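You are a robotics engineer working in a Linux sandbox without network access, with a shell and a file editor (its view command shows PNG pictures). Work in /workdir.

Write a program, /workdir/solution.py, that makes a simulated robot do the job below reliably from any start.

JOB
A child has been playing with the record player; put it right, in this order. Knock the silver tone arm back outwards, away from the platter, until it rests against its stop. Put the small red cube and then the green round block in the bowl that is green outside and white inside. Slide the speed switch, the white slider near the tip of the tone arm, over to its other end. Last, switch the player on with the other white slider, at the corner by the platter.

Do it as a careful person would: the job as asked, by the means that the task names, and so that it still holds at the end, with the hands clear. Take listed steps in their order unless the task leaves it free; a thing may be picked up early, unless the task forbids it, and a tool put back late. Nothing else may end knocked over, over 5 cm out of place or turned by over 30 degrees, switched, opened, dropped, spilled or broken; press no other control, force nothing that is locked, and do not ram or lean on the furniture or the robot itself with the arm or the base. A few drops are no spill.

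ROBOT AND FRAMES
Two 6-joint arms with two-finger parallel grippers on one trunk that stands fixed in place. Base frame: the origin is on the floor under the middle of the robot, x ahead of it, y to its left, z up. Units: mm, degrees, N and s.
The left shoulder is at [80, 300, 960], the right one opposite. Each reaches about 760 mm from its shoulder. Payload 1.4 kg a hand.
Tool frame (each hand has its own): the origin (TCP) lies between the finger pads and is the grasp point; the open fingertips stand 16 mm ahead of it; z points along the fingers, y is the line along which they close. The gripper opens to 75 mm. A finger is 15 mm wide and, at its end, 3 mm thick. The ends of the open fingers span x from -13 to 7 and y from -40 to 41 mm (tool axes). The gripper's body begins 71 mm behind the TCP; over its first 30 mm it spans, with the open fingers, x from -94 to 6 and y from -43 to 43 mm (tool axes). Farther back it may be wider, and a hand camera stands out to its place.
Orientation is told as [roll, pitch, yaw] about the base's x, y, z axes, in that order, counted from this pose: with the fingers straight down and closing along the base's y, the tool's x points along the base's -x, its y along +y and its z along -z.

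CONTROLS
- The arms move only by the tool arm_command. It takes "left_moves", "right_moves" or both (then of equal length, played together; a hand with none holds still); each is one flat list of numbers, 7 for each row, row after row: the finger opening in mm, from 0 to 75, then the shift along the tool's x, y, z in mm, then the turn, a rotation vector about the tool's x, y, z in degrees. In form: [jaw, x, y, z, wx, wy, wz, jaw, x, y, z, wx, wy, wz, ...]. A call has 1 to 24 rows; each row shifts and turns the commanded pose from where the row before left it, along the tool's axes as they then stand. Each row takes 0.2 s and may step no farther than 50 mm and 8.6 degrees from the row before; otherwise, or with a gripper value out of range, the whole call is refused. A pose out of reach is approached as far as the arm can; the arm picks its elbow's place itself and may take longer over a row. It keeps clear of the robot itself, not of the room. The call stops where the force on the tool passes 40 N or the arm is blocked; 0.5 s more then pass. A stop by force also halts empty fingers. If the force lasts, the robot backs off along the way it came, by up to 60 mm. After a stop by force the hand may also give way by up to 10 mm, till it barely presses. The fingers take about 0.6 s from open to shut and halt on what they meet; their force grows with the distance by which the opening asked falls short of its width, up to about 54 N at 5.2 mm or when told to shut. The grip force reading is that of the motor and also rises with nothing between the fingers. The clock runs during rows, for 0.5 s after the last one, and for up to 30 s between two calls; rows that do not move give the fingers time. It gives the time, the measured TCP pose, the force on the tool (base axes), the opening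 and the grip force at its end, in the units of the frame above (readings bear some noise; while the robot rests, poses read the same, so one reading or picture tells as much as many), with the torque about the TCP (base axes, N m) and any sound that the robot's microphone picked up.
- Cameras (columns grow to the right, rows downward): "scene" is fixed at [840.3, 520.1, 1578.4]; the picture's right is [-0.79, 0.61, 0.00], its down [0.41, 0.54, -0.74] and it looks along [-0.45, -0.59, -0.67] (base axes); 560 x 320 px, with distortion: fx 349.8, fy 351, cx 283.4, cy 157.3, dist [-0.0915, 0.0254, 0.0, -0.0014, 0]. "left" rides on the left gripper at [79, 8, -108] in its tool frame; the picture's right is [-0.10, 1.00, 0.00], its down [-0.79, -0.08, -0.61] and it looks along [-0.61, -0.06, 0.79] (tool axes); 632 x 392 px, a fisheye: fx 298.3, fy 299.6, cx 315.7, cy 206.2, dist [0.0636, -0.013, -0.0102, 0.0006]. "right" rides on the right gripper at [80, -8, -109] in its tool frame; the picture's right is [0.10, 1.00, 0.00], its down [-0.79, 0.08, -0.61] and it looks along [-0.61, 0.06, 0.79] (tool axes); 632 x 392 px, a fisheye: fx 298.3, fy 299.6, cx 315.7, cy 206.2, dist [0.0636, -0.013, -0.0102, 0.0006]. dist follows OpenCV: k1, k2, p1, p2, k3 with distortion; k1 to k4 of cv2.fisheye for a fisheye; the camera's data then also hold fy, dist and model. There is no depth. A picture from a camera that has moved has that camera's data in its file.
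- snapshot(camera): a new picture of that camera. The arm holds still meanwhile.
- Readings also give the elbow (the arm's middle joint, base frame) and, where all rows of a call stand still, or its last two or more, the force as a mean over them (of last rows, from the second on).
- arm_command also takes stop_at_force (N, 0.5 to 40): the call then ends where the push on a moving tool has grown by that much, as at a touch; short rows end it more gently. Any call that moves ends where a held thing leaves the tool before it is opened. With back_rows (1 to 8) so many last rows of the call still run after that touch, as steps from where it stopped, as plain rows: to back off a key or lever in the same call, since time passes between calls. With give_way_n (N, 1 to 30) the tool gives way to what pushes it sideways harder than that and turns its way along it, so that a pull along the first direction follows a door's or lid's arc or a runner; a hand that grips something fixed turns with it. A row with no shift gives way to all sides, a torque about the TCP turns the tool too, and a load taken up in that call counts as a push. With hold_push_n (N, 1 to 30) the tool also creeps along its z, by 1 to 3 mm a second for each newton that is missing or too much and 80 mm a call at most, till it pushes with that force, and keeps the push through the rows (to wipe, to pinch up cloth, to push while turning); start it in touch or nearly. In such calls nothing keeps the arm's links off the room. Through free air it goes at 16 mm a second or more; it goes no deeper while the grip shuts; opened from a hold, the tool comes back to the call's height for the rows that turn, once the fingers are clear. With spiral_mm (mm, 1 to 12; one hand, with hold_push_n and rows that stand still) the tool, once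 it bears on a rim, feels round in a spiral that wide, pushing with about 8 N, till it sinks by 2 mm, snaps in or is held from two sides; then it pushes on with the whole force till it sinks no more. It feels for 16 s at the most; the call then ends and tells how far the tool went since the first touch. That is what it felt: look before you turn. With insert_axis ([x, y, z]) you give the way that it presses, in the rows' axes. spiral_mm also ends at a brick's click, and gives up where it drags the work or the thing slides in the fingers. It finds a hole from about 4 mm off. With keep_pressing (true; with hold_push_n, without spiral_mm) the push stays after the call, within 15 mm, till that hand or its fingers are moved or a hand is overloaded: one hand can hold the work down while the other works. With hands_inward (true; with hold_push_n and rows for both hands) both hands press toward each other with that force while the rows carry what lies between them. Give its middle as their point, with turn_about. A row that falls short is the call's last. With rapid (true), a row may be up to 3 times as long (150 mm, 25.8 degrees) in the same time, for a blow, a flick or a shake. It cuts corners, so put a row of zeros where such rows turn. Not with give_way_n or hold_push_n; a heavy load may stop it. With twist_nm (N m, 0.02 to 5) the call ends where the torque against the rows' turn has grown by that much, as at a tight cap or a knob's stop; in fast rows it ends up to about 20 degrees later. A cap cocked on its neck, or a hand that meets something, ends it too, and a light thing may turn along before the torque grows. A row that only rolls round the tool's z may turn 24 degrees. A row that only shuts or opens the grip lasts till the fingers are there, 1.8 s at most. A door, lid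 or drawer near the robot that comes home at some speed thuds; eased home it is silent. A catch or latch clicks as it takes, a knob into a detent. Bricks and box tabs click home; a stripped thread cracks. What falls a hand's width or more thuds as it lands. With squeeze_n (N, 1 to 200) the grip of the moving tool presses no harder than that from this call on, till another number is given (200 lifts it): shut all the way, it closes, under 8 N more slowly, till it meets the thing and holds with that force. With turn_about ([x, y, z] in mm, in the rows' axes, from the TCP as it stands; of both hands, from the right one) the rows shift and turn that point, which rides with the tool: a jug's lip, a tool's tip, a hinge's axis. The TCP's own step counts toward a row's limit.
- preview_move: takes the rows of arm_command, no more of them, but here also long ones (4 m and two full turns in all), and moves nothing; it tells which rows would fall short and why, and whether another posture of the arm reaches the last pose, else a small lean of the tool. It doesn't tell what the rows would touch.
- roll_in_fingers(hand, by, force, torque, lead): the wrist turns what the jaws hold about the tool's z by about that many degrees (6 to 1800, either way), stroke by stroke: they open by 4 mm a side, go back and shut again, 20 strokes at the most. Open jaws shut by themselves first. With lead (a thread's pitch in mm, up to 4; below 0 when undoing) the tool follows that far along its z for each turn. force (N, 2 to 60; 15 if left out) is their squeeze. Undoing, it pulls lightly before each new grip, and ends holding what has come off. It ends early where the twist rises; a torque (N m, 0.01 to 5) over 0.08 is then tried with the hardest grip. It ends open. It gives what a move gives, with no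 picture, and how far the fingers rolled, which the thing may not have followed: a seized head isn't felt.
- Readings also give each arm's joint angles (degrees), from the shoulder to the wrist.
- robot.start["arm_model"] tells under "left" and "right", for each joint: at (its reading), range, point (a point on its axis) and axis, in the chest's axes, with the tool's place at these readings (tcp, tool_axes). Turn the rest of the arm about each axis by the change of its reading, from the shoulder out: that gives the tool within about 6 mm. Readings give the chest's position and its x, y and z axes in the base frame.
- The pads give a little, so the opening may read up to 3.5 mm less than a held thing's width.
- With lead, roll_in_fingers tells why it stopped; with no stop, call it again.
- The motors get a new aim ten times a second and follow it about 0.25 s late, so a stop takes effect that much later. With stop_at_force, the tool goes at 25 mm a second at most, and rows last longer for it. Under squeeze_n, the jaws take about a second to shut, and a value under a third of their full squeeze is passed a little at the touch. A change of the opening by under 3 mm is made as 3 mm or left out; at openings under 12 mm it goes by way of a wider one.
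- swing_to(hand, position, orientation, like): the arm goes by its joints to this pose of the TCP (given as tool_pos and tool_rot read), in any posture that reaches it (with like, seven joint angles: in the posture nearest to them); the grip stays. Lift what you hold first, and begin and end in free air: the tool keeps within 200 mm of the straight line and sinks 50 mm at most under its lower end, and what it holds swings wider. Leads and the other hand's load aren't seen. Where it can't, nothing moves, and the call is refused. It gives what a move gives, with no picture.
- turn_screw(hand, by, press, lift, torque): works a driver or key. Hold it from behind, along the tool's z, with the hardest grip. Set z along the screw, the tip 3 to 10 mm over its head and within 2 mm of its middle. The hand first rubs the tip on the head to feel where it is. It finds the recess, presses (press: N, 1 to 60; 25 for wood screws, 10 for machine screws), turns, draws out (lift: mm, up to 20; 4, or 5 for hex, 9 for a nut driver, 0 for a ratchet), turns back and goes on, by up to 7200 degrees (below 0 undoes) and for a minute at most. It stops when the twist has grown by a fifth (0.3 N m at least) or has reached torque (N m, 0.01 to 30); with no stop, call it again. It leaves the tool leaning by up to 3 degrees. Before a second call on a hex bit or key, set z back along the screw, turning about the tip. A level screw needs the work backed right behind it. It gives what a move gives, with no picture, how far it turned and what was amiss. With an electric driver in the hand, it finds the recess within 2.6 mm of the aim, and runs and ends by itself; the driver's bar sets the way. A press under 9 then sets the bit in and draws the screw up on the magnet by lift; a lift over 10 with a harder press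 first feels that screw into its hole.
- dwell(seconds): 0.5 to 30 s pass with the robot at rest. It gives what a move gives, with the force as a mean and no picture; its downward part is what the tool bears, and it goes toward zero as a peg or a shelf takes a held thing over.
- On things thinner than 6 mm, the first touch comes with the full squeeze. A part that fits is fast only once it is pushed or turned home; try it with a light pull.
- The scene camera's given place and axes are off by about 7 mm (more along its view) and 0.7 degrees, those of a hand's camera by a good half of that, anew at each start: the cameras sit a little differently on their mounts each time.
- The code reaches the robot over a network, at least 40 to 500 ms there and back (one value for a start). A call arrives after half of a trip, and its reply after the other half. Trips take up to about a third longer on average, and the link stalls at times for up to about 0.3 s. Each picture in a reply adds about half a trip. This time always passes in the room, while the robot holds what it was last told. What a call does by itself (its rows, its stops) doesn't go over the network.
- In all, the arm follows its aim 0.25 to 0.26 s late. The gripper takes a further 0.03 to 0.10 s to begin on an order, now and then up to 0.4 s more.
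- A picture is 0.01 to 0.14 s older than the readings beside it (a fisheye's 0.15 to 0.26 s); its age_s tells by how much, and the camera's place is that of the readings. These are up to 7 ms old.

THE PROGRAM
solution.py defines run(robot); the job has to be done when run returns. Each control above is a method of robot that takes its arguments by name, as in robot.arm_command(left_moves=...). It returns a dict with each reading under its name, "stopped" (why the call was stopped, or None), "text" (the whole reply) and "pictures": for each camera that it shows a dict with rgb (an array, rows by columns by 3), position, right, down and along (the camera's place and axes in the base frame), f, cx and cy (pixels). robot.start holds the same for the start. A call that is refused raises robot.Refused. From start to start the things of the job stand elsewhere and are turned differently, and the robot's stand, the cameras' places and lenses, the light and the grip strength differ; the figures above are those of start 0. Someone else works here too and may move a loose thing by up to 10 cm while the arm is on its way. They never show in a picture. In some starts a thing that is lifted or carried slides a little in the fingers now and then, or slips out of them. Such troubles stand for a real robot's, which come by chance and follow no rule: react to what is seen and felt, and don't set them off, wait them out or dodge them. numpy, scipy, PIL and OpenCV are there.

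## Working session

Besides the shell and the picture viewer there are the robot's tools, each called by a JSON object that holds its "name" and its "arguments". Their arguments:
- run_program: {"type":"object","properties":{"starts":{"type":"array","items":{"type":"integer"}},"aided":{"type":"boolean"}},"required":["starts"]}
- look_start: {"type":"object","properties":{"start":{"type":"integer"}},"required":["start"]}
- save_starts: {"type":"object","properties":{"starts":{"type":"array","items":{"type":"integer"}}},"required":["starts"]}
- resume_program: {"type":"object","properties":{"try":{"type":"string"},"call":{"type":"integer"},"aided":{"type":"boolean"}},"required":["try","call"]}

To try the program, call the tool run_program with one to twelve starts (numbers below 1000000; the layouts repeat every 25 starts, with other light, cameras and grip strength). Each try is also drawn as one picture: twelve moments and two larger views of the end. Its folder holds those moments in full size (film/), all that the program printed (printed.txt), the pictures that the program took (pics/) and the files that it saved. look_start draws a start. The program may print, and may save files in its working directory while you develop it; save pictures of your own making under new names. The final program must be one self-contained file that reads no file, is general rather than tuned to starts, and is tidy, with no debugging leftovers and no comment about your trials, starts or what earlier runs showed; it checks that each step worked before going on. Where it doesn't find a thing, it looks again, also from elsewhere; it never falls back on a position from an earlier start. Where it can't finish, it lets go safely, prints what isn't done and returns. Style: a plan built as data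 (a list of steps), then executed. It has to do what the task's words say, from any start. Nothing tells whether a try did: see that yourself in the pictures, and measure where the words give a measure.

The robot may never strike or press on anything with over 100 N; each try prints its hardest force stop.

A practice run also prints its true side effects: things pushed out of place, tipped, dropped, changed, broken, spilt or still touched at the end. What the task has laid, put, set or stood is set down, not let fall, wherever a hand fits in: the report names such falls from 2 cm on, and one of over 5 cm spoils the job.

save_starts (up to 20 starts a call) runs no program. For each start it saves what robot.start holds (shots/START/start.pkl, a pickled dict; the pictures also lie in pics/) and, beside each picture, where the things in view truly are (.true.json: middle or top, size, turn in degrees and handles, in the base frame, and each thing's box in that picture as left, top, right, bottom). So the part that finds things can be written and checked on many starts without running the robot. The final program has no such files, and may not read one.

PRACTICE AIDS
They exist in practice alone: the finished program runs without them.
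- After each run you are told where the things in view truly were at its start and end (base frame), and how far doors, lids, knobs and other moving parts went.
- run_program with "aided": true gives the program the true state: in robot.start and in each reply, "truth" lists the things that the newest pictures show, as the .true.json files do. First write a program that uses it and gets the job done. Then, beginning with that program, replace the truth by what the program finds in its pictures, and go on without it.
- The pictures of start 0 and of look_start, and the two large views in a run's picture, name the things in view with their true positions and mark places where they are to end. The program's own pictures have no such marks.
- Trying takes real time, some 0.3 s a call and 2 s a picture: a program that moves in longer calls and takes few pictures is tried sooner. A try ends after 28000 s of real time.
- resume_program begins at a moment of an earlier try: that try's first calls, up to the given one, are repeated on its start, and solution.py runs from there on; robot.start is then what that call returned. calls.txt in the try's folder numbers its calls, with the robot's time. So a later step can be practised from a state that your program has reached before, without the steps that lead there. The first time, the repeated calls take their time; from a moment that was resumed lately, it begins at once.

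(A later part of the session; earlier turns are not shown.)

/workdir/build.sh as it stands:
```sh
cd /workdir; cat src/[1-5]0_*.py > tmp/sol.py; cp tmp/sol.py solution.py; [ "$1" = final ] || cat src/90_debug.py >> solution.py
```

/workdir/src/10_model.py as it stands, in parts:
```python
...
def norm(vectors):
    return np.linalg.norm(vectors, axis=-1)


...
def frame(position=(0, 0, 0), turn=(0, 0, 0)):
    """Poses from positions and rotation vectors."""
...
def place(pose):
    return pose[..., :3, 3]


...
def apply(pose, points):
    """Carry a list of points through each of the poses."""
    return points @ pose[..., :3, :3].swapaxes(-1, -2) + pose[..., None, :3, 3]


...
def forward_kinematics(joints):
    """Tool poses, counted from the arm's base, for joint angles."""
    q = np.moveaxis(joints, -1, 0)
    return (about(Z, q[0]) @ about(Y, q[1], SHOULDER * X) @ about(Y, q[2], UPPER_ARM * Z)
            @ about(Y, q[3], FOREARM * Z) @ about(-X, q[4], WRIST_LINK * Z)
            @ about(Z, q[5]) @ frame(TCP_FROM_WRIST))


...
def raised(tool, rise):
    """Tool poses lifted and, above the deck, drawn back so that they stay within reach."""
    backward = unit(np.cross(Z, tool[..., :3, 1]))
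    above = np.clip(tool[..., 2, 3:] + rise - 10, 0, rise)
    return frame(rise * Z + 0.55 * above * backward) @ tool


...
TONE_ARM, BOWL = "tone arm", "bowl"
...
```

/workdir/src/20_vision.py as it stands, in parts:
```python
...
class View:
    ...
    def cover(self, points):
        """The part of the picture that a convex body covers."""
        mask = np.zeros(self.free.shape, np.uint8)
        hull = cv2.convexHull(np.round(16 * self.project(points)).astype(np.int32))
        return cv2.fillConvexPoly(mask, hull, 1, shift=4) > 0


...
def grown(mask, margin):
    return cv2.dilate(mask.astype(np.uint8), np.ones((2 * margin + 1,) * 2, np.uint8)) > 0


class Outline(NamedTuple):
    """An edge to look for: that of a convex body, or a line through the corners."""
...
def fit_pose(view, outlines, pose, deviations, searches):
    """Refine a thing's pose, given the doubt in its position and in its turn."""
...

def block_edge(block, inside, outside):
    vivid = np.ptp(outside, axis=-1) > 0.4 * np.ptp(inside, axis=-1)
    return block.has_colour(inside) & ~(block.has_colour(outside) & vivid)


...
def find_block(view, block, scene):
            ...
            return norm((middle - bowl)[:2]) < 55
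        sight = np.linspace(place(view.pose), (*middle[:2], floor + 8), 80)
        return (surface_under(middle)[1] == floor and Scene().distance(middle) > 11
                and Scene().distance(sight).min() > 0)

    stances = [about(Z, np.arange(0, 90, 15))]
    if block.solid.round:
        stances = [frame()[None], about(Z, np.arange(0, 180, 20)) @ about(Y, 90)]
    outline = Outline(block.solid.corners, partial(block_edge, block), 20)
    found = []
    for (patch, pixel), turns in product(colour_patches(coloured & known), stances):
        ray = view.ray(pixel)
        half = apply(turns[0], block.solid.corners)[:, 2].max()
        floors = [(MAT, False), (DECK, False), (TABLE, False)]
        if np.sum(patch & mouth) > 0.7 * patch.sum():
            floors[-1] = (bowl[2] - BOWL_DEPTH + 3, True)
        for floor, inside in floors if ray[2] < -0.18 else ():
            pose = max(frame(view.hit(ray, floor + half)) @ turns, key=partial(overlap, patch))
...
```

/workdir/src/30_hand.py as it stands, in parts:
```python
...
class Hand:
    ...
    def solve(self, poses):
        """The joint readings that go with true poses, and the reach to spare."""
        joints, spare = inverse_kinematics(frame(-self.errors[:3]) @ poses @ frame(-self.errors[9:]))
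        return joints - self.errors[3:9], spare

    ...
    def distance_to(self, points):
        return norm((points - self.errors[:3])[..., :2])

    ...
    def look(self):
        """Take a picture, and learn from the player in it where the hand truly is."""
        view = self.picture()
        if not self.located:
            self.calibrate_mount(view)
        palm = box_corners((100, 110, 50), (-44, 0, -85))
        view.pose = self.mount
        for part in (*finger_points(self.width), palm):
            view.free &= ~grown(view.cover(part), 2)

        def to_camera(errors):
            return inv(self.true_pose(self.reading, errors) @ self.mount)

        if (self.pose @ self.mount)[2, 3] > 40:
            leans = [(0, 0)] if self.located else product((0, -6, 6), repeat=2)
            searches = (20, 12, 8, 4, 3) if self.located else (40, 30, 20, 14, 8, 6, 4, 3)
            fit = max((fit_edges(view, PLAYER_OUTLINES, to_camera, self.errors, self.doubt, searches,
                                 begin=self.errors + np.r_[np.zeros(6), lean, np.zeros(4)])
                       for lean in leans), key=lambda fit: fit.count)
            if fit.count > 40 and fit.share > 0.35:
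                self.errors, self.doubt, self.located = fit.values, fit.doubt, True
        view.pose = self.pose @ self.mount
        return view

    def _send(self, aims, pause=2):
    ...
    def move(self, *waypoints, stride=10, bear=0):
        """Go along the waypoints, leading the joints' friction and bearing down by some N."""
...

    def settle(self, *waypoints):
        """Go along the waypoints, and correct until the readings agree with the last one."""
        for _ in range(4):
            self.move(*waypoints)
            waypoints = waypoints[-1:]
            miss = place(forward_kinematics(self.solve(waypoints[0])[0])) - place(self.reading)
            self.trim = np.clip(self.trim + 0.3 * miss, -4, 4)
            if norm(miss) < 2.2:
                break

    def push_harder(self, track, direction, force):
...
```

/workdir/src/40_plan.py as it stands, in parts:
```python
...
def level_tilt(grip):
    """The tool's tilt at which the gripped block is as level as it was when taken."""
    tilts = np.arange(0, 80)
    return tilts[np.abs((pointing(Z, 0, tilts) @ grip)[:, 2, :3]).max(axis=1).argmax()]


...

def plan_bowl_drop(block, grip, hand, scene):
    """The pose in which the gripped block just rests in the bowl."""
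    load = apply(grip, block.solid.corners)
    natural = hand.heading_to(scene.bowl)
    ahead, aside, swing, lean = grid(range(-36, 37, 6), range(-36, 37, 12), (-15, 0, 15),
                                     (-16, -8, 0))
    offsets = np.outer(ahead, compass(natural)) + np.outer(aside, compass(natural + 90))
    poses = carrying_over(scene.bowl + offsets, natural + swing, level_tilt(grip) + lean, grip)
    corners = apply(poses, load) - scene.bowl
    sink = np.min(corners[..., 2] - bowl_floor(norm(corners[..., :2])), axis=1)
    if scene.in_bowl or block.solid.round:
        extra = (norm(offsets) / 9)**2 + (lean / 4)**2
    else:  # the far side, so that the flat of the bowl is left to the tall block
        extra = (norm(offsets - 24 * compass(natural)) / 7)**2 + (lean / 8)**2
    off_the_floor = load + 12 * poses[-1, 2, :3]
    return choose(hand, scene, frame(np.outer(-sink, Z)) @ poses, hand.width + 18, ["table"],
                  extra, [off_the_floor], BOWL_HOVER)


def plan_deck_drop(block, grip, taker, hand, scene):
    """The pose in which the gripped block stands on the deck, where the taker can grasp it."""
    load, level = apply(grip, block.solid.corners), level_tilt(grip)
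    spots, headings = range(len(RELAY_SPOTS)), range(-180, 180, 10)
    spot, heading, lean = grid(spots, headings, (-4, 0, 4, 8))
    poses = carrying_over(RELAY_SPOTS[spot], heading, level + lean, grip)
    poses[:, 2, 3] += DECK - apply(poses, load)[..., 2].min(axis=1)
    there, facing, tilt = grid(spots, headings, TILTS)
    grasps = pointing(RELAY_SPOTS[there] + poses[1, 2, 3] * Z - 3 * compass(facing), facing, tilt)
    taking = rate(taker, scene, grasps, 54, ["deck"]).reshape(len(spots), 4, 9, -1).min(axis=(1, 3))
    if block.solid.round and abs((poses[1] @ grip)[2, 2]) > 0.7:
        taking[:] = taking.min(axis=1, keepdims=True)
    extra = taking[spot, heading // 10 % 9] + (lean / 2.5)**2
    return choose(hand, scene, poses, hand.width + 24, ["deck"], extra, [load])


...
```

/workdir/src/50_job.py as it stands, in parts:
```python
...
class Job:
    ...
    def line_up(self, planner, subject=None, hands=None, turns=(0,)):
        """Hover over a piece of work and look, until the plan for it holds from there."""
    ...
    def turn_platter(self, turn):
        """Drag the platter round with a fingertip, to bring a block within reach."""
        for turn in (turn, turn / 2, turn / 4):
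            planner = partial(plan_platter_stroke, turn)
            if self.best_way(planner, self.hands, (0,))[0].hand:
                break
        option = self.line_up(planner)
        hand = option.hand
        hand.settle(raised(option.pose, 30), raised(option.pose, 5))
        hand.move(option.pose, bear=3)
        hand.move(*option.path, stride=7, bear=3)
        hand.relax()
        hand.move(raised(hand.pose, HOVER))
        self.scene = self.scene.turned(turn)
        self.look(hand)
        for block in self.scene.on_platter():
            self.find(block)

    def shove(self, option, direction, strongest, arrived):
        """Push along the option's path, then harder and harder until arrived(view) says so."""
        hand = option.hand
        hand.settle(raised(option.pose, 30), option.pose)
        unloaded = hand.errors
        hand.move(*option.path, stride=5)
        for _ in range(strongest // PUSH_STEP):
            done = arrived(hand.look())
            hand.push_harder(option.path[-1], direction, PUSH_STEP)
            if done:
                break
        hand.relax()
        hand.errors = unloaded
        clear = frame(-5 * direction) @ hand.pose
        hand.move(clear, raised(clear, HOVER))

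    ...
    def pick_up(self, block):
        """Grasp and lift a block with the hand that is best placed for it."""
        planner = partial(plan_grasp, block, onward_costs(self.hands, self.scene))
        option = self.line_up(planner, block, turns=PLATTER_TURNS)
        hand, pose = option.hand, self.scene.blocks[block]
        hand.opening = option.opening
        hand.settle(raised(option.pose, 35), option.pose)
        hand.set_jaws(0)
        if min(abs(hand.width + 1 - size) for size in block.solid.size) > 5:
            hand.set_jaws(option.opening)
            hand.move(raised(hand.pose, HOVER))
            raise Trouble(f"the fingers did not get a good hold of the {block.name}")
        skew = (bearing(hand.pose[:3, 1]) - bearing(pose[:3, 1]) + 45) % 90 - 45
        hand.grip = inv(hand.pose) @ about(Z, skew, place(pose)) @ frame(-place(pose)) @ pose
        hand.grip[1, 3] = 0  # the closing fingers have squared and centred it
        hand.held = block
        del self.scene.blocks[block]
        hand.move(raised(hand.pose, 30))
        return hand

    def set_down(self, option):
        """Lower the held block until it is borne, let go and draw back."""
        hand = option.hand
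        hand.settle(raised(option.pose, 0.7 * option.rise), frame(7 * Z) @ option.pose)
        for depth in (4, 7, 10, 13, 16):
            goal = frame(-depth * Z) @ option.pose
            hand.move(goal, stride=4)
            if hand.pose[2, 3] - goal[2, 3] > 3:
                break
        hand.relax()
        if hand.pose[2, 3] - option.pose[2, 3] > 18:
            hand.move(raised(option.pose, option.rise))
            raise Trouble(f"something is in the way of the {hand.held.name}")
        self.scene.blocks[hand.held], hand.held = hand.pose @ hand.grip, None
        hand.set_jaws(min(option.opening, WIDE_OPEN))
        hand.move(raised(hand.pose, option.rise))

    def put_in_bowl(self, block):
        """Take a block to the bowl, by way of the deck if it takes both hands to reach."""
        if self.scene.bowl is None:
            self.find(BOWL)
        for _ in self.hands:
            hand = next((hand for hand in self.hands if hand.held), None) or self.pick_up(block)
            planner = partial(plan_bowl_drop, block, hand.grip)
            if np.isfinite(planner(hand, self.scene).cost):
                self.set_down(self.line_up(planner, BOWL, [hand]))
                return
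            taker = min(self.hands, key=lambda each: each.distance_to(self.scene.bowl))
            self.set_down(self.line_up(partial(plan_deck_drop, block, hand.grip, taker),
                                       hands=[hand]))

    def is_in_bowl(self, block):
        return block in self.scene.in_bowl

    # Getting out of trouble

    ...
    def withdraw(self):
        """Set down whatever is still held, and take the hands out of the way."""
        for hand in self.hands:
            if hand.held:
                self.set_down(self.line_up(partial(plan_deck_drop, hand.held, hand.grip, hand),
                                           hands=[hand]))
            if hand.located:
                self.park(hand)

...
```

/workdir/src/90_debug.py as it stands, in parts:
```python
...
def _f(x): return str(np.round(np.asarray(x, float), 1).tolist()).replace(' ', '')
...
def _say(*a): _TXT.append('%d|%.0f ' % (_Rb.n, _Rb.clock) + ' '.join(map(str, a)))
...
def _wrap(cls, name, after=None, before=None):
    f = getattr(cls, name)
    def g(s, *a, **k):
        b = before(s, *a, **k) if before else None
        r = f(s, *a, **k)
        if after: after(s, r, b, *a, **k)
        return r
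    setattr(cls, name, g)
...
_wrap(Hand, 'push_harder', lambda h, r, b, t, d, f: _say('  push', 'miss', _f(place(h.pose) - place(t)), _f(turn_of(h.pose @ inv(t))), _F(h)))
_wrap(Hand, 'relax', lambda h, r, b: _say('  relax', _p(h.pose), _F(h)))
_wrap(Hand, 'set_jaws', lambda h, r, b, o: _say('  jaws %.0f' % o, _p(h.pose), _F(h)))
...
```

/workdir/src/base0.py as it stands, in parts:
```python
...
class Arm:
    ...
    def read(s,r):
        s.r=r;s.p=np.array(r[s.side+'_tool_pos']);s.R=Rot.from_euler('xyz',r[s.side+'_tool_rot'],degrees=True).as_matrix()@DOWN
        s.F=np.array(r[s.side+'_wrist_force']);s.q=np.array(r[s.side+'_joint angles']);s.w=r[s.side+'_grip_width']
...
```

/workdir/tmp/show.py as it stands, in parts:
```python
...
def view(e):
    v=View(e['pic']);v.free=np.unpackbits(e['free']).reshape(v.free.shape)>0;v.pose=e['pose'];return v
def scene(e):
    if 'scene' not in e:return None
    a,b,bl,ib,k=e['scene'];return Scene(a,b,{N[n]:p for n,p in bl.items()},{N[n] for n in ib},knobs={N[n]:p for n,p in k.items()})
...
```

View /workdir/tmp/m0.png

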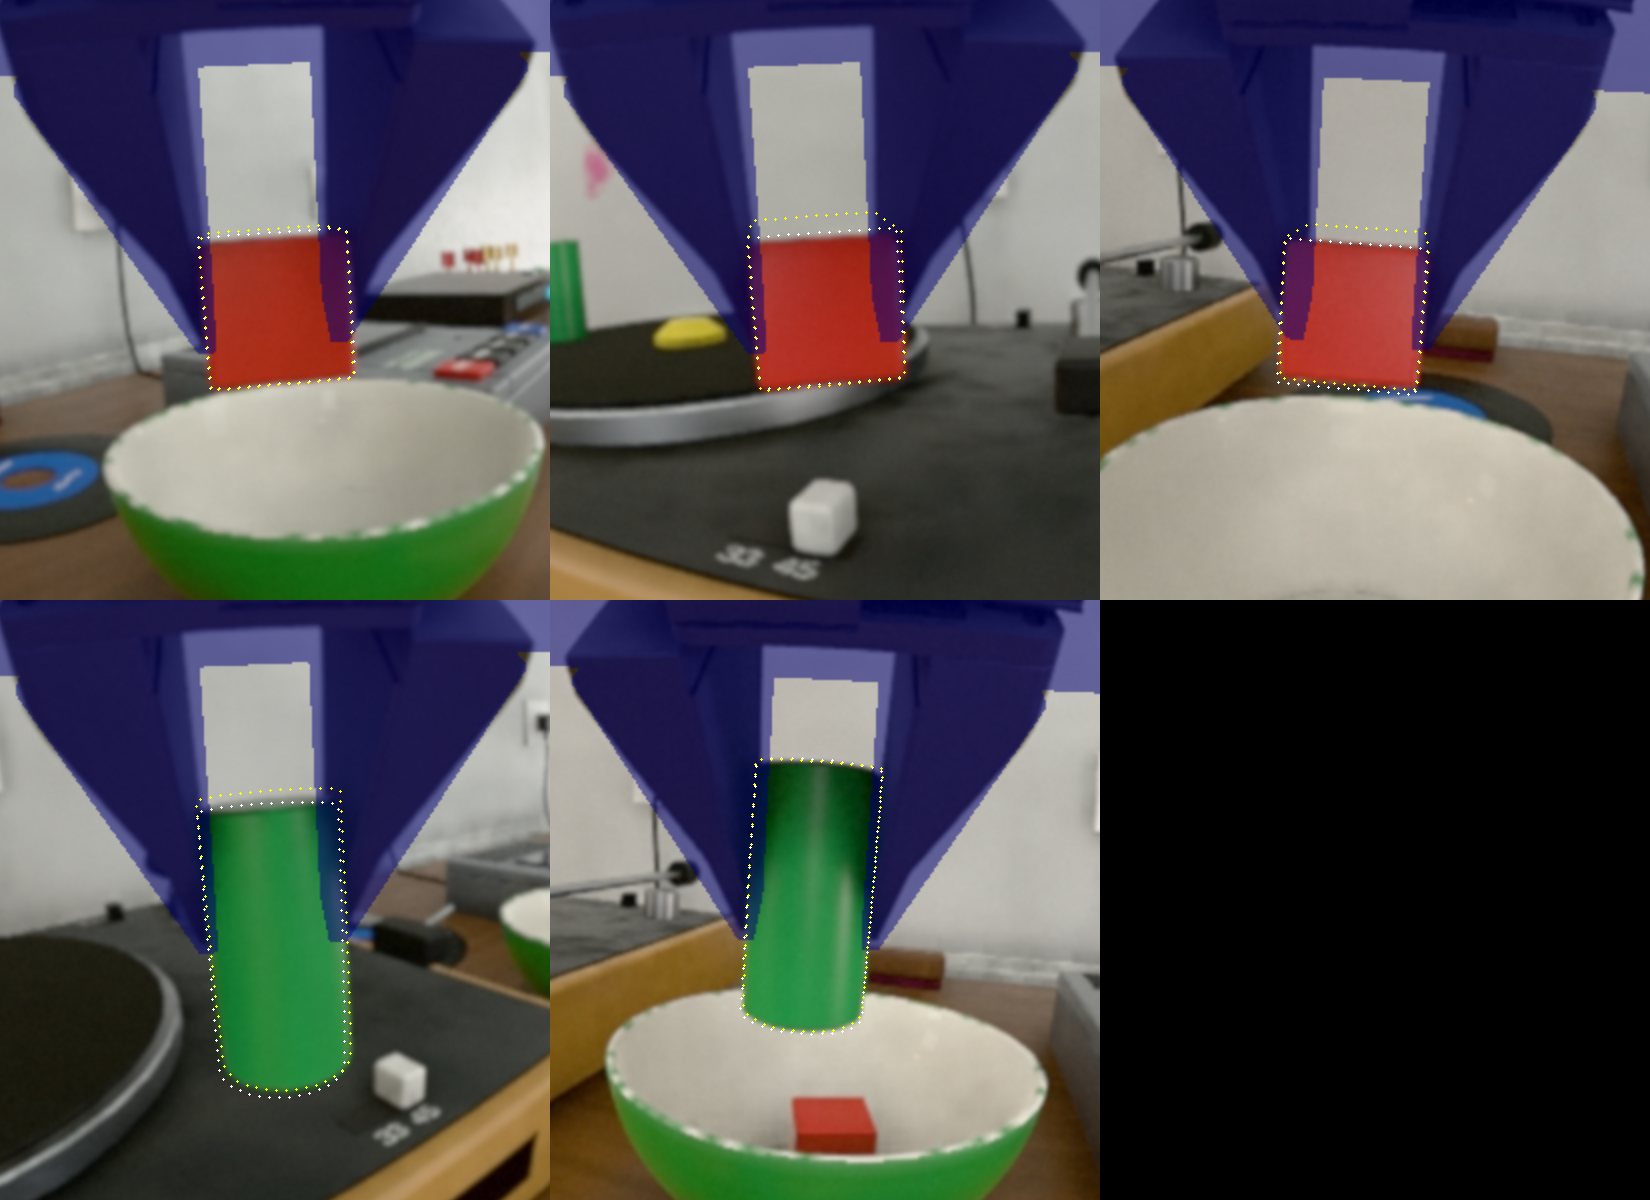

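```bash
cd /workdir && python3 - <<'E'
import re
def sub(f,a,b):
    s=open(f).read(); assert s.count(a)==1,(f,a,s.count(a)); open(f,'w').write(s.replace(a,b))
H='src/30_hand.py';P='src/40_plan.py';J='src/50_job.py'
sub(H,'''            if fit.count > 40 and fit.share > 0.35:
                self.errors, self.doubt, self.located = fit.values, fit.doubt, True
        view.pose = self.pose @ self.mount
        return view
''','''            if fit.share > 0.3 and fit.count * fit.share > 20:
                self.errors, self.doubt, self.located = fit.values, fit.doubt, True
        view.pose = self.pose @ self.mount
        if self.held:
            self.check_grip(view)
        return view

    def check_grip(self, view):
        """Note how the held block has slid in the fingers, and mask it in the view."""
        pose, fit = fit_pose(view, [block_outline(self.held)], self.pose @ self.grip,
                             (1, 1, 8, 1, 1, 0.3), (40, 25, 12, 6, 3))
        if fit.share > 0.5:
            self.grip = inv(self.pose) @ pose
        view.free &= ~grown(view.cover(apply(self.pose, *self.load)), 3)
''')
sub(H,'''        """Go along the waypoints, and correct until the readings agree with the last one."""
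        for _ in range(4):
            self.move(*waypoints)
            waypoints = waypoints[-1:]
            miss = place(forward_kinematics(self.solve(waypoints[0])[0])) - place(self.reading)
            self.trim = np.clip(self.trim + 0.3 * miss, -4, 4)
            if norm(miss) < 2.2:
                break
''','''        """Come down to a goal, and do so again while the readings miss it."""
        for _ in range(3):
            self.move(raised(goal, rise))
            self.move(goal, stride=6)
            miss = place(forward_kinematics(self.solve(goal)[0])) - place(self.reading)
            self.trim = np.clip(self.trim + np.clip(0.5 * miss, -3, 3), -8, 8)
            if np.abs(miss).max() < 3:
                break
''')
sub(H,'def settle(self, *waypoints):','def settle(self, goal, rise=30):')
sub(H,'''            self.move(raised(goal, rise))
            self.move(goal, stride=6)
''','''            self.move(raised(goal, rise), goal, stride=6)
''')
sub('src/20_vision.py','''def block_edge(block, inside, outside):
    vivid = np.ptp(outside, axis=-1) > 0.4 * np.ptp(inside, axis=-1)
    return block.has_colour(inside) & ~(block.has_colour(outside) & vivid)
''','''def block_outline(block):
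    def block_edge(inside, outside):
        vivid = np.ptp(outside, axis=-1) > 0.4 * np.ptp(inside, axis=-1)
        return block.has_colour(inside) & ~(block.has_colour(outside) & vivid)

    return Outline(block.solid.corners, block_edge, 20)
''')
sub('src/20_vision.py','''    outline = Outline(block.solid.corners, partial(block_edge, block), 20)
    found = []''','''    outline, found = block_outline(block), []''')
sub(P,'''def plan_bowl_drop(block, grip, hand, scene):
    """The pose in which the gripped block just rests in the bowl."""
    load = apply(grip, block.solid.corners)
''','''def plan_bowl_drop(hand, scene):
    """The pose in which the gripped block just rests in the bowl."""
    block, grip, load = hand.held, hand.grip, hand.load[0]
''')
sub(P,'''def plan_deck_drop(block, grip, taker, hand, scene):
    """The pose in which the gripped block stands on the deck, where the taker can grasp it."""
    load, level = apply(grip, block.solid.corners), level_tilt(grip)
''','''def plan_deck_drop(taker, hand, scene):
    """The pose in which the gripped block stands on the deck, where the taker can grasp it."""
    block, grip, load = hand.held, hand.grip, hand.load[0]
''')
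sub(P,'heading, level + lean, grip)','heading, level_tilt(grip) + lean, grip)')
sub(J,'hand.settle(raised(option.pose, 30), raised(option.pose, 5))','hand.settle(raised(option.pose, 5))')
sub(J,'hand.settle(raised(option.pose, 30), option.pose)','hand.settle(option.pose)')
sub(J,'hand.settle(raised(option.pose, 35), option.pose)','hand.settle(option.pose, 35)')
sub(J,'hand.settle(raised(option.pose, 0.7 * option.rise), frame(7 * Z) @ option.pose)','hand.settle(frame(10 * Z) @ option.pose, 0.6 * option.rise)')
sub(J,'''            planner = partial(plan_bowl_drop, block, hand.grip)
            if np.isfinite(planner(hand, self.scene).cost):
                self.set_down(self.line_up(planner, BOWL, [hand]))
                return
            taker = min(self.hands, key=lambda each: each.distance_to(self.scene.bowl))
            self.set_down(self.line_up(partial(plan_deck_drop, block, hand.grip, taker),
                                       hands=[hand]))
''','''            taker = min(self.hands, key=lambda each: each.distance_to(self.scene.bowl))
            plan_relay = partial(plan_deck_drop, taker)
            detour = plan_relay(hand, self.scene).cost + (60 if taker is hand else 20)
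            if plan_bowl_drop(hand, self.scene).cost < detour:
                self.set_down(self.line_up(plan_bowl_drop, BOWL, [hand]))
                return
            self.set_down(self.line_up(plan_relay, hands=[hand]))
''')
sub(J,'''                self.set_down(self.line_up(partial(plan_deck_drop, hand.held, hand.grip, hand),
                                           hands=[hand]))''','''                self.set_down(self.line_up(partial(plan_deck_drop, hand), hands=[hand]))''')
sub('src/90_debug.py',"_wrap(Hand, 'relax'","""_wrap(Hand, 'check_grip', lambda h, r, b, v: _say('  grip', _f(place(h.pose @ h.grip) - place(h.pose @ b)), 'level', level_tilt(h.grip)), lambda h, v: h.grip)
_wrap(Hand, 'relax'""")
open('tmp/ed.py','w').write('''def sub(f,a,b):
    s=open(f).read(); assert s.count(a)==1,(f,a,s.count(a)); open(f,'w').write(s.replace(a,b))
M='src/10_model.py';V='src/20_vision.py';H='src/30_hand.py';P='src/40_plan.py';J='src/50_job.py';D='src/90_debug.py'
''')
E
sh build.sh && cat tmp/fake.py && python3 tmp/fake.py 1
```

```text
import sys;sys.path.insert(0,'.')
import solution as S,pickle,tr,time
from solution import *
from builtins import print
from cam import pframe
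class Fake:
    class Refused(Exception):pass
    def __init__(s,st):
        s.start=st;s.T={k:frame(st[k+'_tool_pos'],np.degrees(Rotation.from_euler('xyz',st[k+'_tool_rot'],degrees=True).as_rotvec()))@about(Y,180) for k in ARM_BASES};s.w={k:75 for k in ARM_BASES};s.t=0
        s.q={k:inverse_kinematics(frame(-np.array(ARM_BASES[k]))@s.T[k])[0] for k in s.T}
    def follow(s,k):
        q=inverse_kinematics(frame(-np.array(ARM_BASES[k]))@s.T[k])[0];s.q[k]=np.clip(s.q[k],q-FRICTION_LAG,q+FRICTION_LAG)
    def rep(s):
        r=dict(stopped=None,text='',clock=s.t)
        for k in s.T:
            T=frame(ARM_BASES[k])@forward_kinematics(s.q[k]);r[k+'_tool_pos']=place(T);r[k+'_tool_rot']=Rotation.from_matrix((T@about(Y,180))[:3,:3]).as_euler('xyz',degrees=True);r[k+'_grip_width']=s.w[k];r[k+'_wrist_force']=[0,0,0]
        return r
    def arm_command(s,**kw):
        (k,m),=[(k,m) for k,m in kw.items() if k.endswith('moves')];k=k[:-6];m=np.reshape(m,(-1,7))
        for r in m:
            assert norm(r[1:4])<50 and norm(r[4:])<8.6;s.T[k]=s.T[k]@frame(r[1:4],r[4:]);s.t+=.2;s.follow(k)
        s.w[k]=29 if r[0]==0 and (not m.any() or s.w[k]==29) else r[0];s.t+=.5
        return s.rep()
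    def swing_to(s,hand,position,orientation):
        s.T[hand]=frame(position,np.degrees(Rotation.from_euler('xyz',orientation,degrees=True).as_rotvec()))@about(Y,180);s.follow(hand);return s.rep()
for s in map(int,sys.argv[1:]):
    st=pickle.load(open(f'shots/{s%20}/start.pkl','rb'));T=tr.truth(s%20);o,R=pframe(T.values());f=lambda p:R.T@(np.array(p)-o)
    P=frame(o,turn_of(R));rng=np.random.default_rng(s)
    a,b,yaw=f(T['cube block']['centre']),f(T['round block']['centre']),T['cube block']['yaw']
    if s>=20:
        while 1:
            a,b=[compass(rng.uniform(0,360))*rng.uniform(38,102)+z*Z for z in(30,45)];yaw=rng.uniform(0,90)
            if norm(a-b)>60:break
    def gb(j):
        for h in j.hands:h.set_player(P);h.located=True;h.swing_home()
        j.scene=Scene(22,f(T['cereal bowl']['centre'])+[0,0,34],{CUBE:about(Z,yaw,a),ROUND_BLOCK:frame(b)},knobs={SPEED:-146,POWER:140});j.knob_goals[SPEED]=-130
        j.hands=[h for h in j.hands if h.distance_to(np.zeros(3))<900]
    def look(j,h):
        al={CUBE,ROUND_BLOCK,BOWL,TONE_ARM,SPEED,POWER};j.fresh|=al;S._Rb.pics+=1
        j.scene.in_bowl={k for k,p in j.scene.blocks.items() if norm(place(p)-j.scene.bowl)<70};return al
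    def shove(j,opt,d,*a):
        opt.hand.move(opt.pose,*opt.path,raised(opt.path[-1],45))
        if opt.opening==0:j.scene.arm_angle=0
        else:k=SPEED if d[1]>0 else POWER;j.scene.knobs[k]=j.knob_goals[k]
    Job.get_bearings=gb;Job.look=look;Job.shove=shove;S._TXT.clear();S._Rb.n=S._Rb.pics=0;t=time.time()
    S._run(S._Rb(Fake(st)));L=[x.split(' ',2)[2][5:].rsplit(' ',1)[0].replace('cost ','').replace(' turn 0','') for x in S._TXT if ' plan ' in x]
    print('==',s,'calls',S._Rb.n,'looks',S._Rb.pics,'clock %.0f cpu %.0f'%(S._Rb.clock,time.time()-t));import re
    print(' | '.join(re.sub(r'\.\d(?=[,\]])','',x) for i,x in enumerate(L) if i+1==len(L) or x[:6]!=L[i+1][:6] or x[:5]=='slide' and i%2==len(L)%2-1+2*(len(L)%2==0)))
== 1 calls 74 looks 17 clock 205 cpu 15
tone_arm_push 4.8 l[-69,-102,33]h-30 t56 | grasp 9.8 turn -120 l[-49,23,36]h-10 t44 | platter_stroke 3.2 l[-108,-20,32]h-20 t36 | grasp 6.1 r[-45,-30,36]h36 t56 | bowl_drop 5.1 r[-80,-403,-36]h2 t48 | grasp 4.1 l[1,84,61]h-8 t56 | deck_drop 2.6 l[-128,-112,43]h-30 t56 | grasp 0.0 r[-128,-115,27]h33 t32 | bowl_drop 3.7 r[-117,-404,-17]h2 t32 | slide 2.3 r[-144,-144,16]h0 t28 | slide 1.5 l[-144,138,16]h0 t28
```

{"name": "run_program", "arguments": {"starts": [0,1,5,18], "aided": true}}

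```text
start 0: the program ran to its end; ended at 413 s after 149 calls; force stops 0; side effects: none; picture: runs/009_start0/film.png
truly, at the start (base frame, mm): record player tone arm middle [728.0, -109.0, 902.0], turned to 22.0 degrees (shut 0.0, open 47.0); cube block middle [683.0, 102.0, 903.0], turned 116.0 degrees; cereal bowl middle [552.0, -293.0, 837.0], turned -48.0 degrees; round block middle [703.0, 163.0, 918.0], turned 171.0 degrees; record player speed switch middle [551.0, -68.0, 877.0], slid to 16.0 (shut 0.0, open 16.0); record player power switch middle [576.0, 217.0, 877.0], slid to 0.0 (shut 0.0, open 16.0); cassette recorder record button middle [554.0, -444.0, 861.0], slid to -0.0 (shut 0.0, open 3.0); cassette recorder rewind button middle [552.0, -474.0, 861.0], slid to -0.0 (shut 0.0, open 3.0); cassette recorder play button middle [549.0, -504.0, 861.0], slid to -0.0 (shut 0.0, open 3.0); cassette recorder stop button middle [547.0, -533.0, 861.0], slid to -0.0 (shut 0.0, open 3.0); cassette recorder eject button middle [544.0, -563.0, 861.0], slid to -0.0 (shut 0.0, open 3.0); cassette recorder middle [654.0, -513.0, 831.0], turned -95.0 degrees; sideboard tape top drawer middle [636.0, -408.0, 665.0], slid to 0.0 (shut 0.0, open 350.0); cassette recorder lid middle [668.0, -514.0, 862.0], turned to 0.4 degrees (shut 0.0, open 95.0); record player platter middle [703.0, 65.0, 881.0], turned to -0.0 degrees (shut 0.0, open 360.0); vinyl record middle [781.0, -313.0, 804.0], turned -65.0 degrees
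truly, at the end (base frame, mm): record player tone arm middle [720.0, -137.0, 902.0], turned to 0.0 degrees (shut 0.0, open 47.0); cube block middle [567.0, -297.0, 826.0], turned -3.0 degrees; cereal bowl middle [552.0, -293.0, 837.0], turned -48.0 degrees; round block middle [533.0, -295.0, 844.0], turned 169.0 degrees; record player speed switch middle [553.0, -52.0, 877.0], slid to 0.0 (shut 0.0, open 16.0); record player power switch middle [574.0, 201.0, 877.0], slid to 16.0 (shut 0.0, open 16.0); cassette recorder record button middle [554.0, -444.0, 861.0], slid to -0.0 (shut 0.0, open 3.0); cassette recorder rewind button middle [552.0, -474.0, 861.0], slid to -0.0 (shut 0.0, open 3.0); cassette recorder play button middle [549.0, -504.0, 861.0], slid to -0.0 (shut 0.0, open 3.0); cassette recorder stop button middle [547.0, -533.0, 861.0], slid to -0.0 (shut 0.0, open 3.0); cassette recorder eject button middle [544.0, -563.0, 861.0], slid to -0.0 (shut 0.0, open 3.0); cassette recorder lid middle [668.0, -514.0, 862.0], turned to 0.4 degrees (shut 0.0, open 95.0); cassette recorder middle [654.0, -513.0, 831.0], turned -95.0 degrees; record player platter middle [703.0, 65.0, 881.0], turned to 3065.7 degrees (shut 0.0, open 360.0); vinyl record middle [781.0, -313.0, 804.0], turned -65.0 degrees; record player middle [700.0, 26.0, 848.0], turned -95.0 degrees
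truly, parts that move: record player tone arm turns from 0 (shut) to 47 (open) degrees: 22 at the start, -0 to 22 on the way, 0 at the end; record player speed switch slides from 0 (shut) to 16 (open) mm: 16 at the start, -0 to 16 on the way, 0 at the end; record player power switch slides from 0 (shut) to 16 (open) mm: 0 at the start, 0 to 16 on the way, 16 at the end; cassette recorder record button slides from 0 (shut) to 3 (open) mm: -0 at the start, -0 to -0 on the way, -0 at the end; cassette recorder rewind button slides from 0 (shut) to 3 (open) mm: -0 at the start, -0 to -0 on the way, -0 at the end; cassette recorder play button slides from 0 (shut) to 3 (open) mm: -0 at the start, -0 to -0 on the way, -0 at the end; cassette recorder stop button slides from 0 (shut) to 3 (open) mm: -0 at the start, -0 to -0 on the way, -0 at the end; cassette recorder eject button slides from 0 (shut) to 3 (open) mm: -0 at the start, -0 to -0 on the way, -0 at the end
149 pics 36 cpu 32

start 1: the program ran to its end; ended at 317 s after 126 calls; force stops 0; side effects: none; picture: runs/009_start1/film.png
truly, at the start (base frame, mm): record player tone arm middle [723.0, -109.0, 889.0], turned to 22.0 degrees (shut 0.0, open 47.0); cube block middle [697.0, 14.0, 890.0], turned 110.0 degrees; cereal bowl middle [560.0, -327.0, 824.0], turned 92.0 degrees; round block middle [633.0, 118.0, 905.0], turned -157.0 degrees; record player speed switch middle [546.0, -67.0, 864.0], slid to 16.0 (shut 0.0, open 16.0); record player power switch middle [572.0, 218.0, 864.0], slid to 0.0 (shut 0.0, open 16.0); cassette recorder record button middle [547.0, -443.0, 848.0], slid to -0.0 (shut 0.0, open 3.0); cassette recorder rewind button middle [544.0, -472.0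, 848.0], slid to -0.0 (shut 0.0, open 3.0); cassette recorder play button middle [541.0, -502.0, 848.0], slid to -0.0 (shut 0.0, open 3.0); cassette recorder stop button middle [538.0, -532.0, 848.0], slid to -0.0 (shut 0.0, open 3.0); cassette recorder eject button middle [536.0, -562.0, 848.0], slid to -0.0 (shut 0.0, open 3.0); cassette recorder middle [646.0, -512.0, 818.0], turned -95.0 degrees; cassette recorder lid middle [660.0, -513.0, 849.0], turned to 0.4 degrees (shut 0.0, open 95.0); sideboard tape top drawer middle [628.0, -407.0, 652.0], slid to 0.0 (shut 0.0, open 350.0); record player platter middle [699.0, 66.0, 868.0], turned to -0.0 degrees (shut 0.0, open 360.0); vinyl record middle [774.0, -313.0, 791.0], turned -65.0 degrees
truly, at the end (base frame, mm): record player tone arm middle [715.0, -137.0, 889.0], turned to 0.0 degrees (shut 0.0, open 47.0); cube block middle [574.0, -329.0, 813.0], turned -5.0 degrees; cereal bowl middle [560.0, -327.0, 824.0], turned 92.0 degrees; round block middle [543.0, -328.0, 830.0], turned 94.0 degrees; record player speed switch middle [547.0, -51.0, 864.0], slid to 0.0 (shut 0.0, open 16.0); record player power switch middle [571.0, 202.0, 864.0], slid to 16.0 (shut 0.0, open 16.0); cassette recorder record button middle [547.0, -443.0, 848.0], slid to -0.0 (shut 0.0, open 3.0); cassette recorder rewind button middle [544.0, -472.0, 848.0], slid to -0.0 (shut 0.0, open 3.0); cassette recorder play button middle [541.0, -502.0, 848.0], slid to -0.0 (shut 0.0, open 3.0); cassette recorder stop button middle [538.0, -532.0, 848.0], slid to -0.0 (shut 0.0, open 3.0); cassette recorder eject button middle [536.0, -562.0, 848.0], slid to -0.0 (shut 0.0, open 3.0); cassette recorder lid middle [660.0, -513.0, 849.0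], turned to 0.4 degrees (shut 0.0, open 95.0); cassette recorder middle [646.0, -512.0, 818.0], turned -95.0 degrees; record player platter middle [699.0, 66.0, 868.0], turned to 2911.8 degrees (shut 0.0, open 360.0); vinyl record middle [774.0, -313.0, 791.0], turned -65.0 degrees; record player middle [695.0, 26.0, 835.0], turned -95.0 degrees
truly, parts that move: record player tone arm turns from 0 (shut) to 47 (open) degrees: 22 at the start, -0 to 22 on the way, 0 at the end; record player speed switch slides from 0 (shut) to 16 (open) mm: 16 at the start, -0 to 16 on the way, 0 at the end; record player power switch slides from 0 (shut) to 16 (open) mm: 0 at the start, 0 to 16 on the way, 16 at the end; cassette recorder record button slides from 0 (shut) to 3 (open) mm: -0 at the start, -0 to -0 on the way, -0 at the end; cassette recorder rewind button slides from 0 (shut) to 3 (open) mm: -0 at the start, -0 to -0 on the way, -0 at the end; cassette recorder play button slides from 0 (shut) to 3 (open) mm: -0 at the start, -0 to -0 on the way, -0 at the end; cassette recorder stop button slides from 0 (shut) to 3 (open) mm: -0 at the start, -0 to -0 on the way, -0 at the end; cassette recorder eject button slides from 0 (shut) to 3 (open) mm: -0 at the start, -0 to -0 on the way, -0 at the end
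126 pics 30 cpu 26

start 5: the program ran to its end; ended at 209 s after 87 calls; force stops 0; side effects: none; picture: runs/009_start5/film.png
truly, at the start (base frame, mm): record player tone arm middle [635.0, 440.0, 902.0], turned to 22.0 degrees (shut 0.0, open 47.0); cube block middle [523.0, 568.0, 904.0], turned 107.0 degrees; cereal bowl middle [643.0, 199.0, 838.0], turned -159.0 degrees; round block middle [431.0, 609.0, 919.0], turned -130.0 degrees; record player speed switch middle [482.0, 342.0, 878.0], slid to 16.0 (shut 0.0, open 16.0); record player power switch middle [296.0, 560.0, 878.0], slid to 0.0 (shut 0.0, open 16.0); record player platter middle [493.0, 544.0, 881.0], turned to -0.0 degrees (shut 0.0, open 360.0); record player middle [519.0, 514.0, 849.0], turned -49.0 degrees; paper shredder switch middle [209.0, 729.0, 531.0], slid to 0.0 (shut 0.0, open 16.0)
truly, at the end (base frame, mm): record player tone arm middle [650.0, 415.0, 902.0], turned to 0.0 degrees (shut 0.0, open 47.0); cube block middle [657.0, 198.0, 827.0], turned 101.0 degrees; cereal bowl middle [643.0, 199.0, 838.0], turned -159.0 degrees; round block middle [626.0, 192.0, 844.0], turned 179.0 degrees; record player speed switch middle [471.0, 355.0, 878.0], slid to 0.0 (shut 0.0, open 16.0); record player power switch middle [306.0, 547.0, 878.0], slid to 16.0 (shut 0.0, open 16.0); record player platter middle [493.0, 544.0, 881.0], turned to 2632.9 degrees (shut 0.0, open 360.0); record player middle [519.0, 514.0, 849.0], turned -49.0 degrees
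truly, parts that move: record player tone arm turns from 0 (shut) to 47 (open) degrees: 22 at the start, -0 to 22 on the way, 0 at the end; record player speed switch slides from 0 (shut) to 16 (open) mm: 16 at the start, -0 to 16 on the way, 0 at the end; record player power switch slides from 0 (shut) to 16 (open) mm: 0 at the start, 0 to 16 on the way, 16 at the end; record player platter turns from 0 (shut) to 360 (open) degrees: -0 at the start, -0.7 to 2632.9 on the way, 2632.9 at the end; paper shredder switch slides from 0 (shut) to 16 (open) mm: 0 at the start, 0 to 0 on the way, 0 at the end; record player cue lever slides from 0 (shut) to 16 (open) mm: 0 at the start, 0 to 0 on the way, 0 at the end; cassette recorder record button slides from 0 (shut) to 3 (open) mm: -0 at the start, -0 to -0 on the way, -0 at the end; cassette recorder rewind button slides from 0 (shut) to 3 (open) mm: -0 at the start, -0 to -0 on the way, -0 at the end
87 pics 23 cpu 15

start 18: the program ran to its end; ended at 434 s after 180 calls; force stops 0; side effects: none; picture: runs/009_start18/film.png
truly, at the start (base frame, mm): record player tone arm middle [786.0, -55.0, 897.0], turned to 22.0 degrees (shut 0.0, open 47.0); cube block middle [787.0, 67.0, 899.0], turned -176.0 degrees; cereal bowl middle [629.0, -243.0, 833.0], turned -83.0 degrees; round block middle [740.0, 161.0, 914.0], turned -30.0 degrees; record player speed switch middle [608.0, -19.0, 873.0], slid to 16.0 (shut 0.0, open 16.0); record player power switch middle [625.0, 267.0, 873.0], slid to 0.0 (shut 0.0, open 16.0); cassette recorder record button middle [621.0, -394.0, 857.0], slid to -0.0 (shut 0.0, open 3.0); cassette recorder rewind button middle [619.0, -424.0, 857.0], slid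 to -0.0 (shut 0.0, open 3.0); cassette recorder play button middle [617.0, -454.0, 857.0], slid to -0.0 (shut 0.0, open 3.0); cassette recorder eject button middle [614.0, -514.0, 857.0], slid to -0.0 (shut 0.0, open 3.0); cassette recorder middle [722.0, -460.0, 827.0], turned -93.0 degrees; cassette recorder lid middle [736.0, -461.0, 858.0], turned to 0.4 degrees (shut 0.0, open 95.0); cassette middle [572.0, -627.0, 804.0], turned -88.0 degrees; sideboard tape top drawer middle [701.0, -356.0, 661.0], slid to 0.0 (shut 0.0, open 350.0); record player platter middle [756.0, 119.0, 877.0], turned to -0.0 degrees (shut 0.0, open 360.0); record player middle [754.0, 79.0, 844.0], turned -93.0 degrees
truly, at the end (base frame, mm): record player tone arm middle [775.0, -78.0, 897.0], turned to 0.0 degrees (shut 0.0, open 47.0); cube block middle [646.0, -241.0, 822.0], turned 7.0 degrees; cereal bowl middle [631.0, -245.0, 833.0], turned -81.0 degrees; round block middle [617.0, -247.0, 841.0], turned -72.0 degrees; record player speed switch middle [606.0, 6.0, 873.0], slid to 0.0 (shut 0.0, open 16.0); record player power switch middle [627.0, 260.0, 873.0], slid to 16.0 (shut 0.0, open 16.0); cassette recorder record button middle [621.0, -394.0, 857.0], slid to -0.0 (shut 0.0, open 3.0); cassette recorder rewind button middle [619.0, -424.0, 857.0], slid to -0.0 (shut 0.0, open 3.0); cassette recorder play button middle [617.0, -454.0, 857.0], slid to -0.0 (shut 0.0, open 3.0); cassette recorder stop button middle [615.0, -484.0, 857.0], slid to -0.0 (shut 0.0, open 3.0); cassette recorder eject button middle [614.0, -514.0, 857.0], slid to -0.0 (shut 0.0, open 3.0); cassette recorder lid middle [736.0, -461.0, 858.0], turned to 0.4 degrees (shut 0.0, open 95.0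); cassette recorder middle [722.0, -460.0, 827.0], turned -93.0 degrees; record player platter middle [756.0, 125.0, 877.0], turned to 2834.9 degrees (shut 0.0, open 360.0); cassette middle [572.0, -627.0, 804.0], turned -88.0 degrees; record player middle [753.0, 85.0, 844.0], turned -95.0 degrees
truly, parts that move: record player tone arm turns from 0 (shut) to 47 (open) degrees: 22 at the start, -0 to 22 on the way, 0 at the end; record player speed switch slides from 0 (shut) to 16 (open) mm: 16 at the start, -0 to 16 on the way, 0 at the end; record player power switch slides from 0 (shut) to 16 (open) mm: 0 at the start, 0 to 16 on the way, 16 at the end; cassette recorder record button slides from 0 (shut) to 3 (open) mm: -0 at the start, -0 to -0 on the way, -0 at the end; cassette recorder rewind button slides from 0 (shut) to 3 (open) mm: -0 at the start, -0 to -0 on the way, -0 at the end; cassette recorder play button slides from 0 (shut) to 3 (open) mm: -0 at the start, -0 to -0 on the way, -0 at the end; cassette recorder eject button slides from 0 (shut) to 3 (open) mm: -0 at the start, -0 to -0 on the way, -0 at the end; cassette recorder lid turns from 0 (shut) to 95 (open) degrees: 0.4 at the start, 0.4 to 0.4 on the way, 0.4 at the end
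180 pics 48 cpu 30
```

```bash
cd /workdir && awk '/Done: put the green/{f=1} f' runs/009_start18/log.txt | cut -c1-130; ls runs/009_start0/film
```

```text
129|339 >>> Done: put the green round block in the bowl.
130|343   move r [-241.7,-189.5,178.1]h31 t36 miss [-1.8,-2.5,-1.3] F[-4.3,-3.1,-2.0] w74.5
131|343  look#28 r [-243.9,-194.3,177.8]h31 t35 d [-0.5,-2.3,1.0] 0.4 201 0.73
131|343    sees arm-0.2 bowl[-102.9,-369.9,-3.0] speed-146.7
131|343 plan plan_slide cost 4.8 turn 0 l[-148.8,-144.2,15.4]h-4 t44 0.1s
132|348   move r [-294.2,-439.0,180.2]h2 t42 miss [-2.7,0.7,0.6] F[3.6,1.0,2.3] w74.5
133|354   move l [-173.5,-142.4,60.4]h-4 t44 miss [-1.3,-0.7,1.9] F[-6.3,5.2,-0.6] w32.2
134|354  look#29 l [-174.0,-143.9,63.1]h-4 t44 d [0.8,-0.7,0.8] 0.4 238 0.67
134|354    knob speed switch -146.6
134|354    sees speed-146.6
134|354 plan plan_slide cost 3.3 turn 0 l[-148.8,-144.1,15.4]h-4 t44 0.1s
135|358   move l [-148.8,-144.1,15.4]h-4 t44 miss [1.3,-2.0,4.3] F[-7.4,4.2,-0.7] w32.2
136|363   move l [-148.8,-144.1,15.4]h-4 t44 miss [0.3,-1.6,0.9] F[-7.0,4.0,-1.1] w32.2
137|366   move l [-148.8,-116.3,15.4]h-4 t44 miss [-0.7,-14.6,-0.4] F[5.7,-7.1,-0.8] w32.2
138|366  look#30 l [-149.5,-130.8,15.0]h-5 t46 d [0.0,0.0,0.0] 0.0 0 0.00
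138|366    knob speed switch -142.3
139|368   push miss [-3.1,-12.4,2.3] [-0.5,0.8,-0.7] F[-6.6,-0.2,-3.5] w32.8
140|368  look#31 l [-151.9,-128.6,17.6]h-5 t43 d [0.0,0.0,0.0] 0.0 0 0.00
140|368    knob speed switch -140.3
141|371   push miss [-2.3,-10.6,2.0] [0.3,1.1,-0.2] F[-5.3,-5.1,1.2] w32.8
142|371  look#32 l [-147.6,-131.5,16.2]h-5 t43 d [3.4,-4.6,-1.2] 0.8 190 0.52
142|371    knob speed switch -142.6
143|373   push miss [5.5,-0.3,-1.0] [2.3,0.1,2.1] F[-0.9,-7.9,2.5] w32.8
144|373  look#33 l [-143.2,-116.5,14.3]h-2 t44 d [0.0,0.0,0.0] 0.0 0 0.00
145|375   push miss [6.0,2.3,-2.2] [1.2,-1.6,1.5] F[-1.5,-12.6,1.4] w33.1
146|375  look#34 l [-142.8,-114.0,13.2]h-2 t46 d [0.0,0.0,0.0] 0.0 0 0.00
147|378   push miss [5.8,4.6,-2.8] [0.1,-1.1,0.5] F[-2.3,-13.8,-0.7] w33.3
148|378  look#35 l [-142.9,-111.7,12.6]h-4 t45 d [0.0,0.0,0.0] 0.0 0 0.00
149|380   push miss [5.8,6.8,-3.7] [0.2,-0.7,0.5] F[-5.4,-14.5,-2.6] w33.9
150|380  look#36 l [-143.0,-109.4,11.7]h-3 t45 d [0.0,0.0,0.0] 0.0 0 0.00
151|382   push miss [6.1,8.8,-3.7] [0.2,-0.8,0.4] F[-0.7,-20.6,-1.5] w33.9
152|382  look#37 l [-142.7,-107.5,11.7]h-4 t45 d [0.0,0.0,0.0] 0.0 0 0.00
153|384   push miss [6.6,10.6,-4.1] [0.1,-0.6,0.6] F[-1.0,-24.0,-1.4] w34.2
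154|384  look#38 l [-142.2,-105.6,11.3]h-3 t45 d [0.0,0.0,0.0] 0.0 0 0.00
155|387   push miss [6.7,13.2,-4.3] [0.3,-0.2,0.7] F[-4.0,-23.9,-1.1] w34.5
156|387  look#39 l [-142.0,-103.1,11.1]h-3 t44 d [0.0,0.0,0.0] 0.0 0 0.00
157|389   push miss [4.9,22.0,-5.5] [0.7,0.4,0.8] F[-4.3,-26.1,2.2] w34.5
158|393   relax [-147.7,-110.5,13.7]h-5 t45 F[-1.9,-1.5,0.3] w32.5
159|396   move l [-175.8,-109.1,59.7]h-4 t44 miss [-3.7,1.4,-5.0] F[5.6,-2.2,-0.7] w32.2
160|399   move l [-250.0,-92.3,177.3]h-27 t36 miss [-1.2,2.1,5.3] F[-1.5,0.1,-1.7] w74.8
161|399  look#40 l [-251.9,-100.8,184.1]h-26 t37 d [-0.7,-10.6,1.6] 0.7 236 0.78
161|399    sees arm0.2 bowl[-98.3,-374.5,0.2] gre[-79.2,-413.1,-43.1]y45 up0.30 IN speed-129.0
161|399 >>> Done: slide the speed switch to its other end.
162|403   move l [-206.0,123.8,160.4]h0 t28 miss [-1.1,0.7,-0.5] F[-6.0,-0.3,-3.5] w74.8
163|403  look#41 l [-212.0,122.6,161.5]h0 t28 d [-5.0,-1.9,1.7] 0.4 245 0.79
163|403    sees arm-1.9 bowl[-96.6,-375.3,-0.8] power140.2
163|403 plan plan_slide cost 3.0 turn 0 l[-144.0,138.2,16.8]h0 t28 0.1s
164|406   move l [-168.7,138.2,61.8]h0 t28 miss [-4.9,0.6,-7.4] F[-3.8,-0.8,-0.4] w32.2
165|406  look#42 l [-173.9,139.2,54.1]h0 t27 d [-0.2,0.4,-0.3] 0.1 201 0.68
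165|406    sees power140.0
165|406 plan plan_slide cost 1.5 turn 0 l[-144.0,138.0,16.8]h0 t28 0.1s
166|411   move l [-144.0,138.0,16.8]h0 t28 miss [-0.8,-1.1,0.9] F[-6.1,0.5,-0.9] w32.2
167|414   move l [-144.0,110.8,16.8]h0 t28 miss [-1.1,12.9,0.1] F[-7.4,3.7,-1.4] w32.5
168|414  look#43 l [-144.3,128.3,16.1]h1 t28 d [0.8,4.6,-0.8] 0.3 171 0.60
168|414    knob power switch 139.8
169|416   push miss [0.0,15.9,-0.5] [1.5,0.3,0.6] F[-8.2,4.2,-0.5] w32.8
170|416  look#44 l [-143.8,128.3,15.8]h1 t28 d [0.1,1.6,-0.6] 0.1 173 0.61
170|416    knob power switch 139.9
171|418   push miss [0.4,16.0,-0.6] [-0.5,0.3,-0.1] F[-1.9,6.1,3.4] w32.8
172|418  look#45 l [-143.7,128.4,16.0]h-0 t28 d [-0.1,1.6,-0.2] 0.1 174 0.60
172|418    knob power switch 139.8
173|420   push miss [-0.0,1.7,-0.7] [-2.3,0.4,-1.8] F[-1.3,7.5,2.1] w33.1
174|420  look#46 l [-143.9,113.4,16.2]h-2 t28 d [0.2,0.9,0.0] 0.2 185 0.61
174|420    knob power switch 124.4
175|423   push miss [0.3,0.3,-0.4] [-1.4,-0.1,-0.5] F[6.5,9.8,4.0] w33.1
176|426   relax [-143.9,118.1,15.8]h0 t28 F[1.5,0.8,0.8] w32.2
177|428   move l [-169.7,114.6,62.4]h-0 t28 miss [-5.2,0.3,-7.1] F[3.9,-0.1,-0.5] w32.2
178|431   move l [-206.0,123.2,160.4]h1 t28 miss [-2.4,2.2,0.7] F[-5.4,0.4,-3.1] w74.8
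179|431  look#47 l [-208.5,124.9,161.4]h1 t28 d [-0.1,-0.4,0.3] 0.1 245 0.78
179|431    sees arm-2.1 bowl[-96.4,-375.2,-1.0] power124.2
179|431 >>> Done: switch the player on.
180|434   move l [-332.5,152.1,172.8]h3 t39 miss [-1.7,0.8,-1.6] F[3.3,0.0,2.2] w74.8
180|434 >>> pics 48 cpu 30
00_0s.png
01_22s.png
02_49s.png
03_65s.png
04_87s.png
05_114s.png
06_155s.png
07_195s.png
08_234s.png
09_279s.png
10_356s.png
11_413s.png
```

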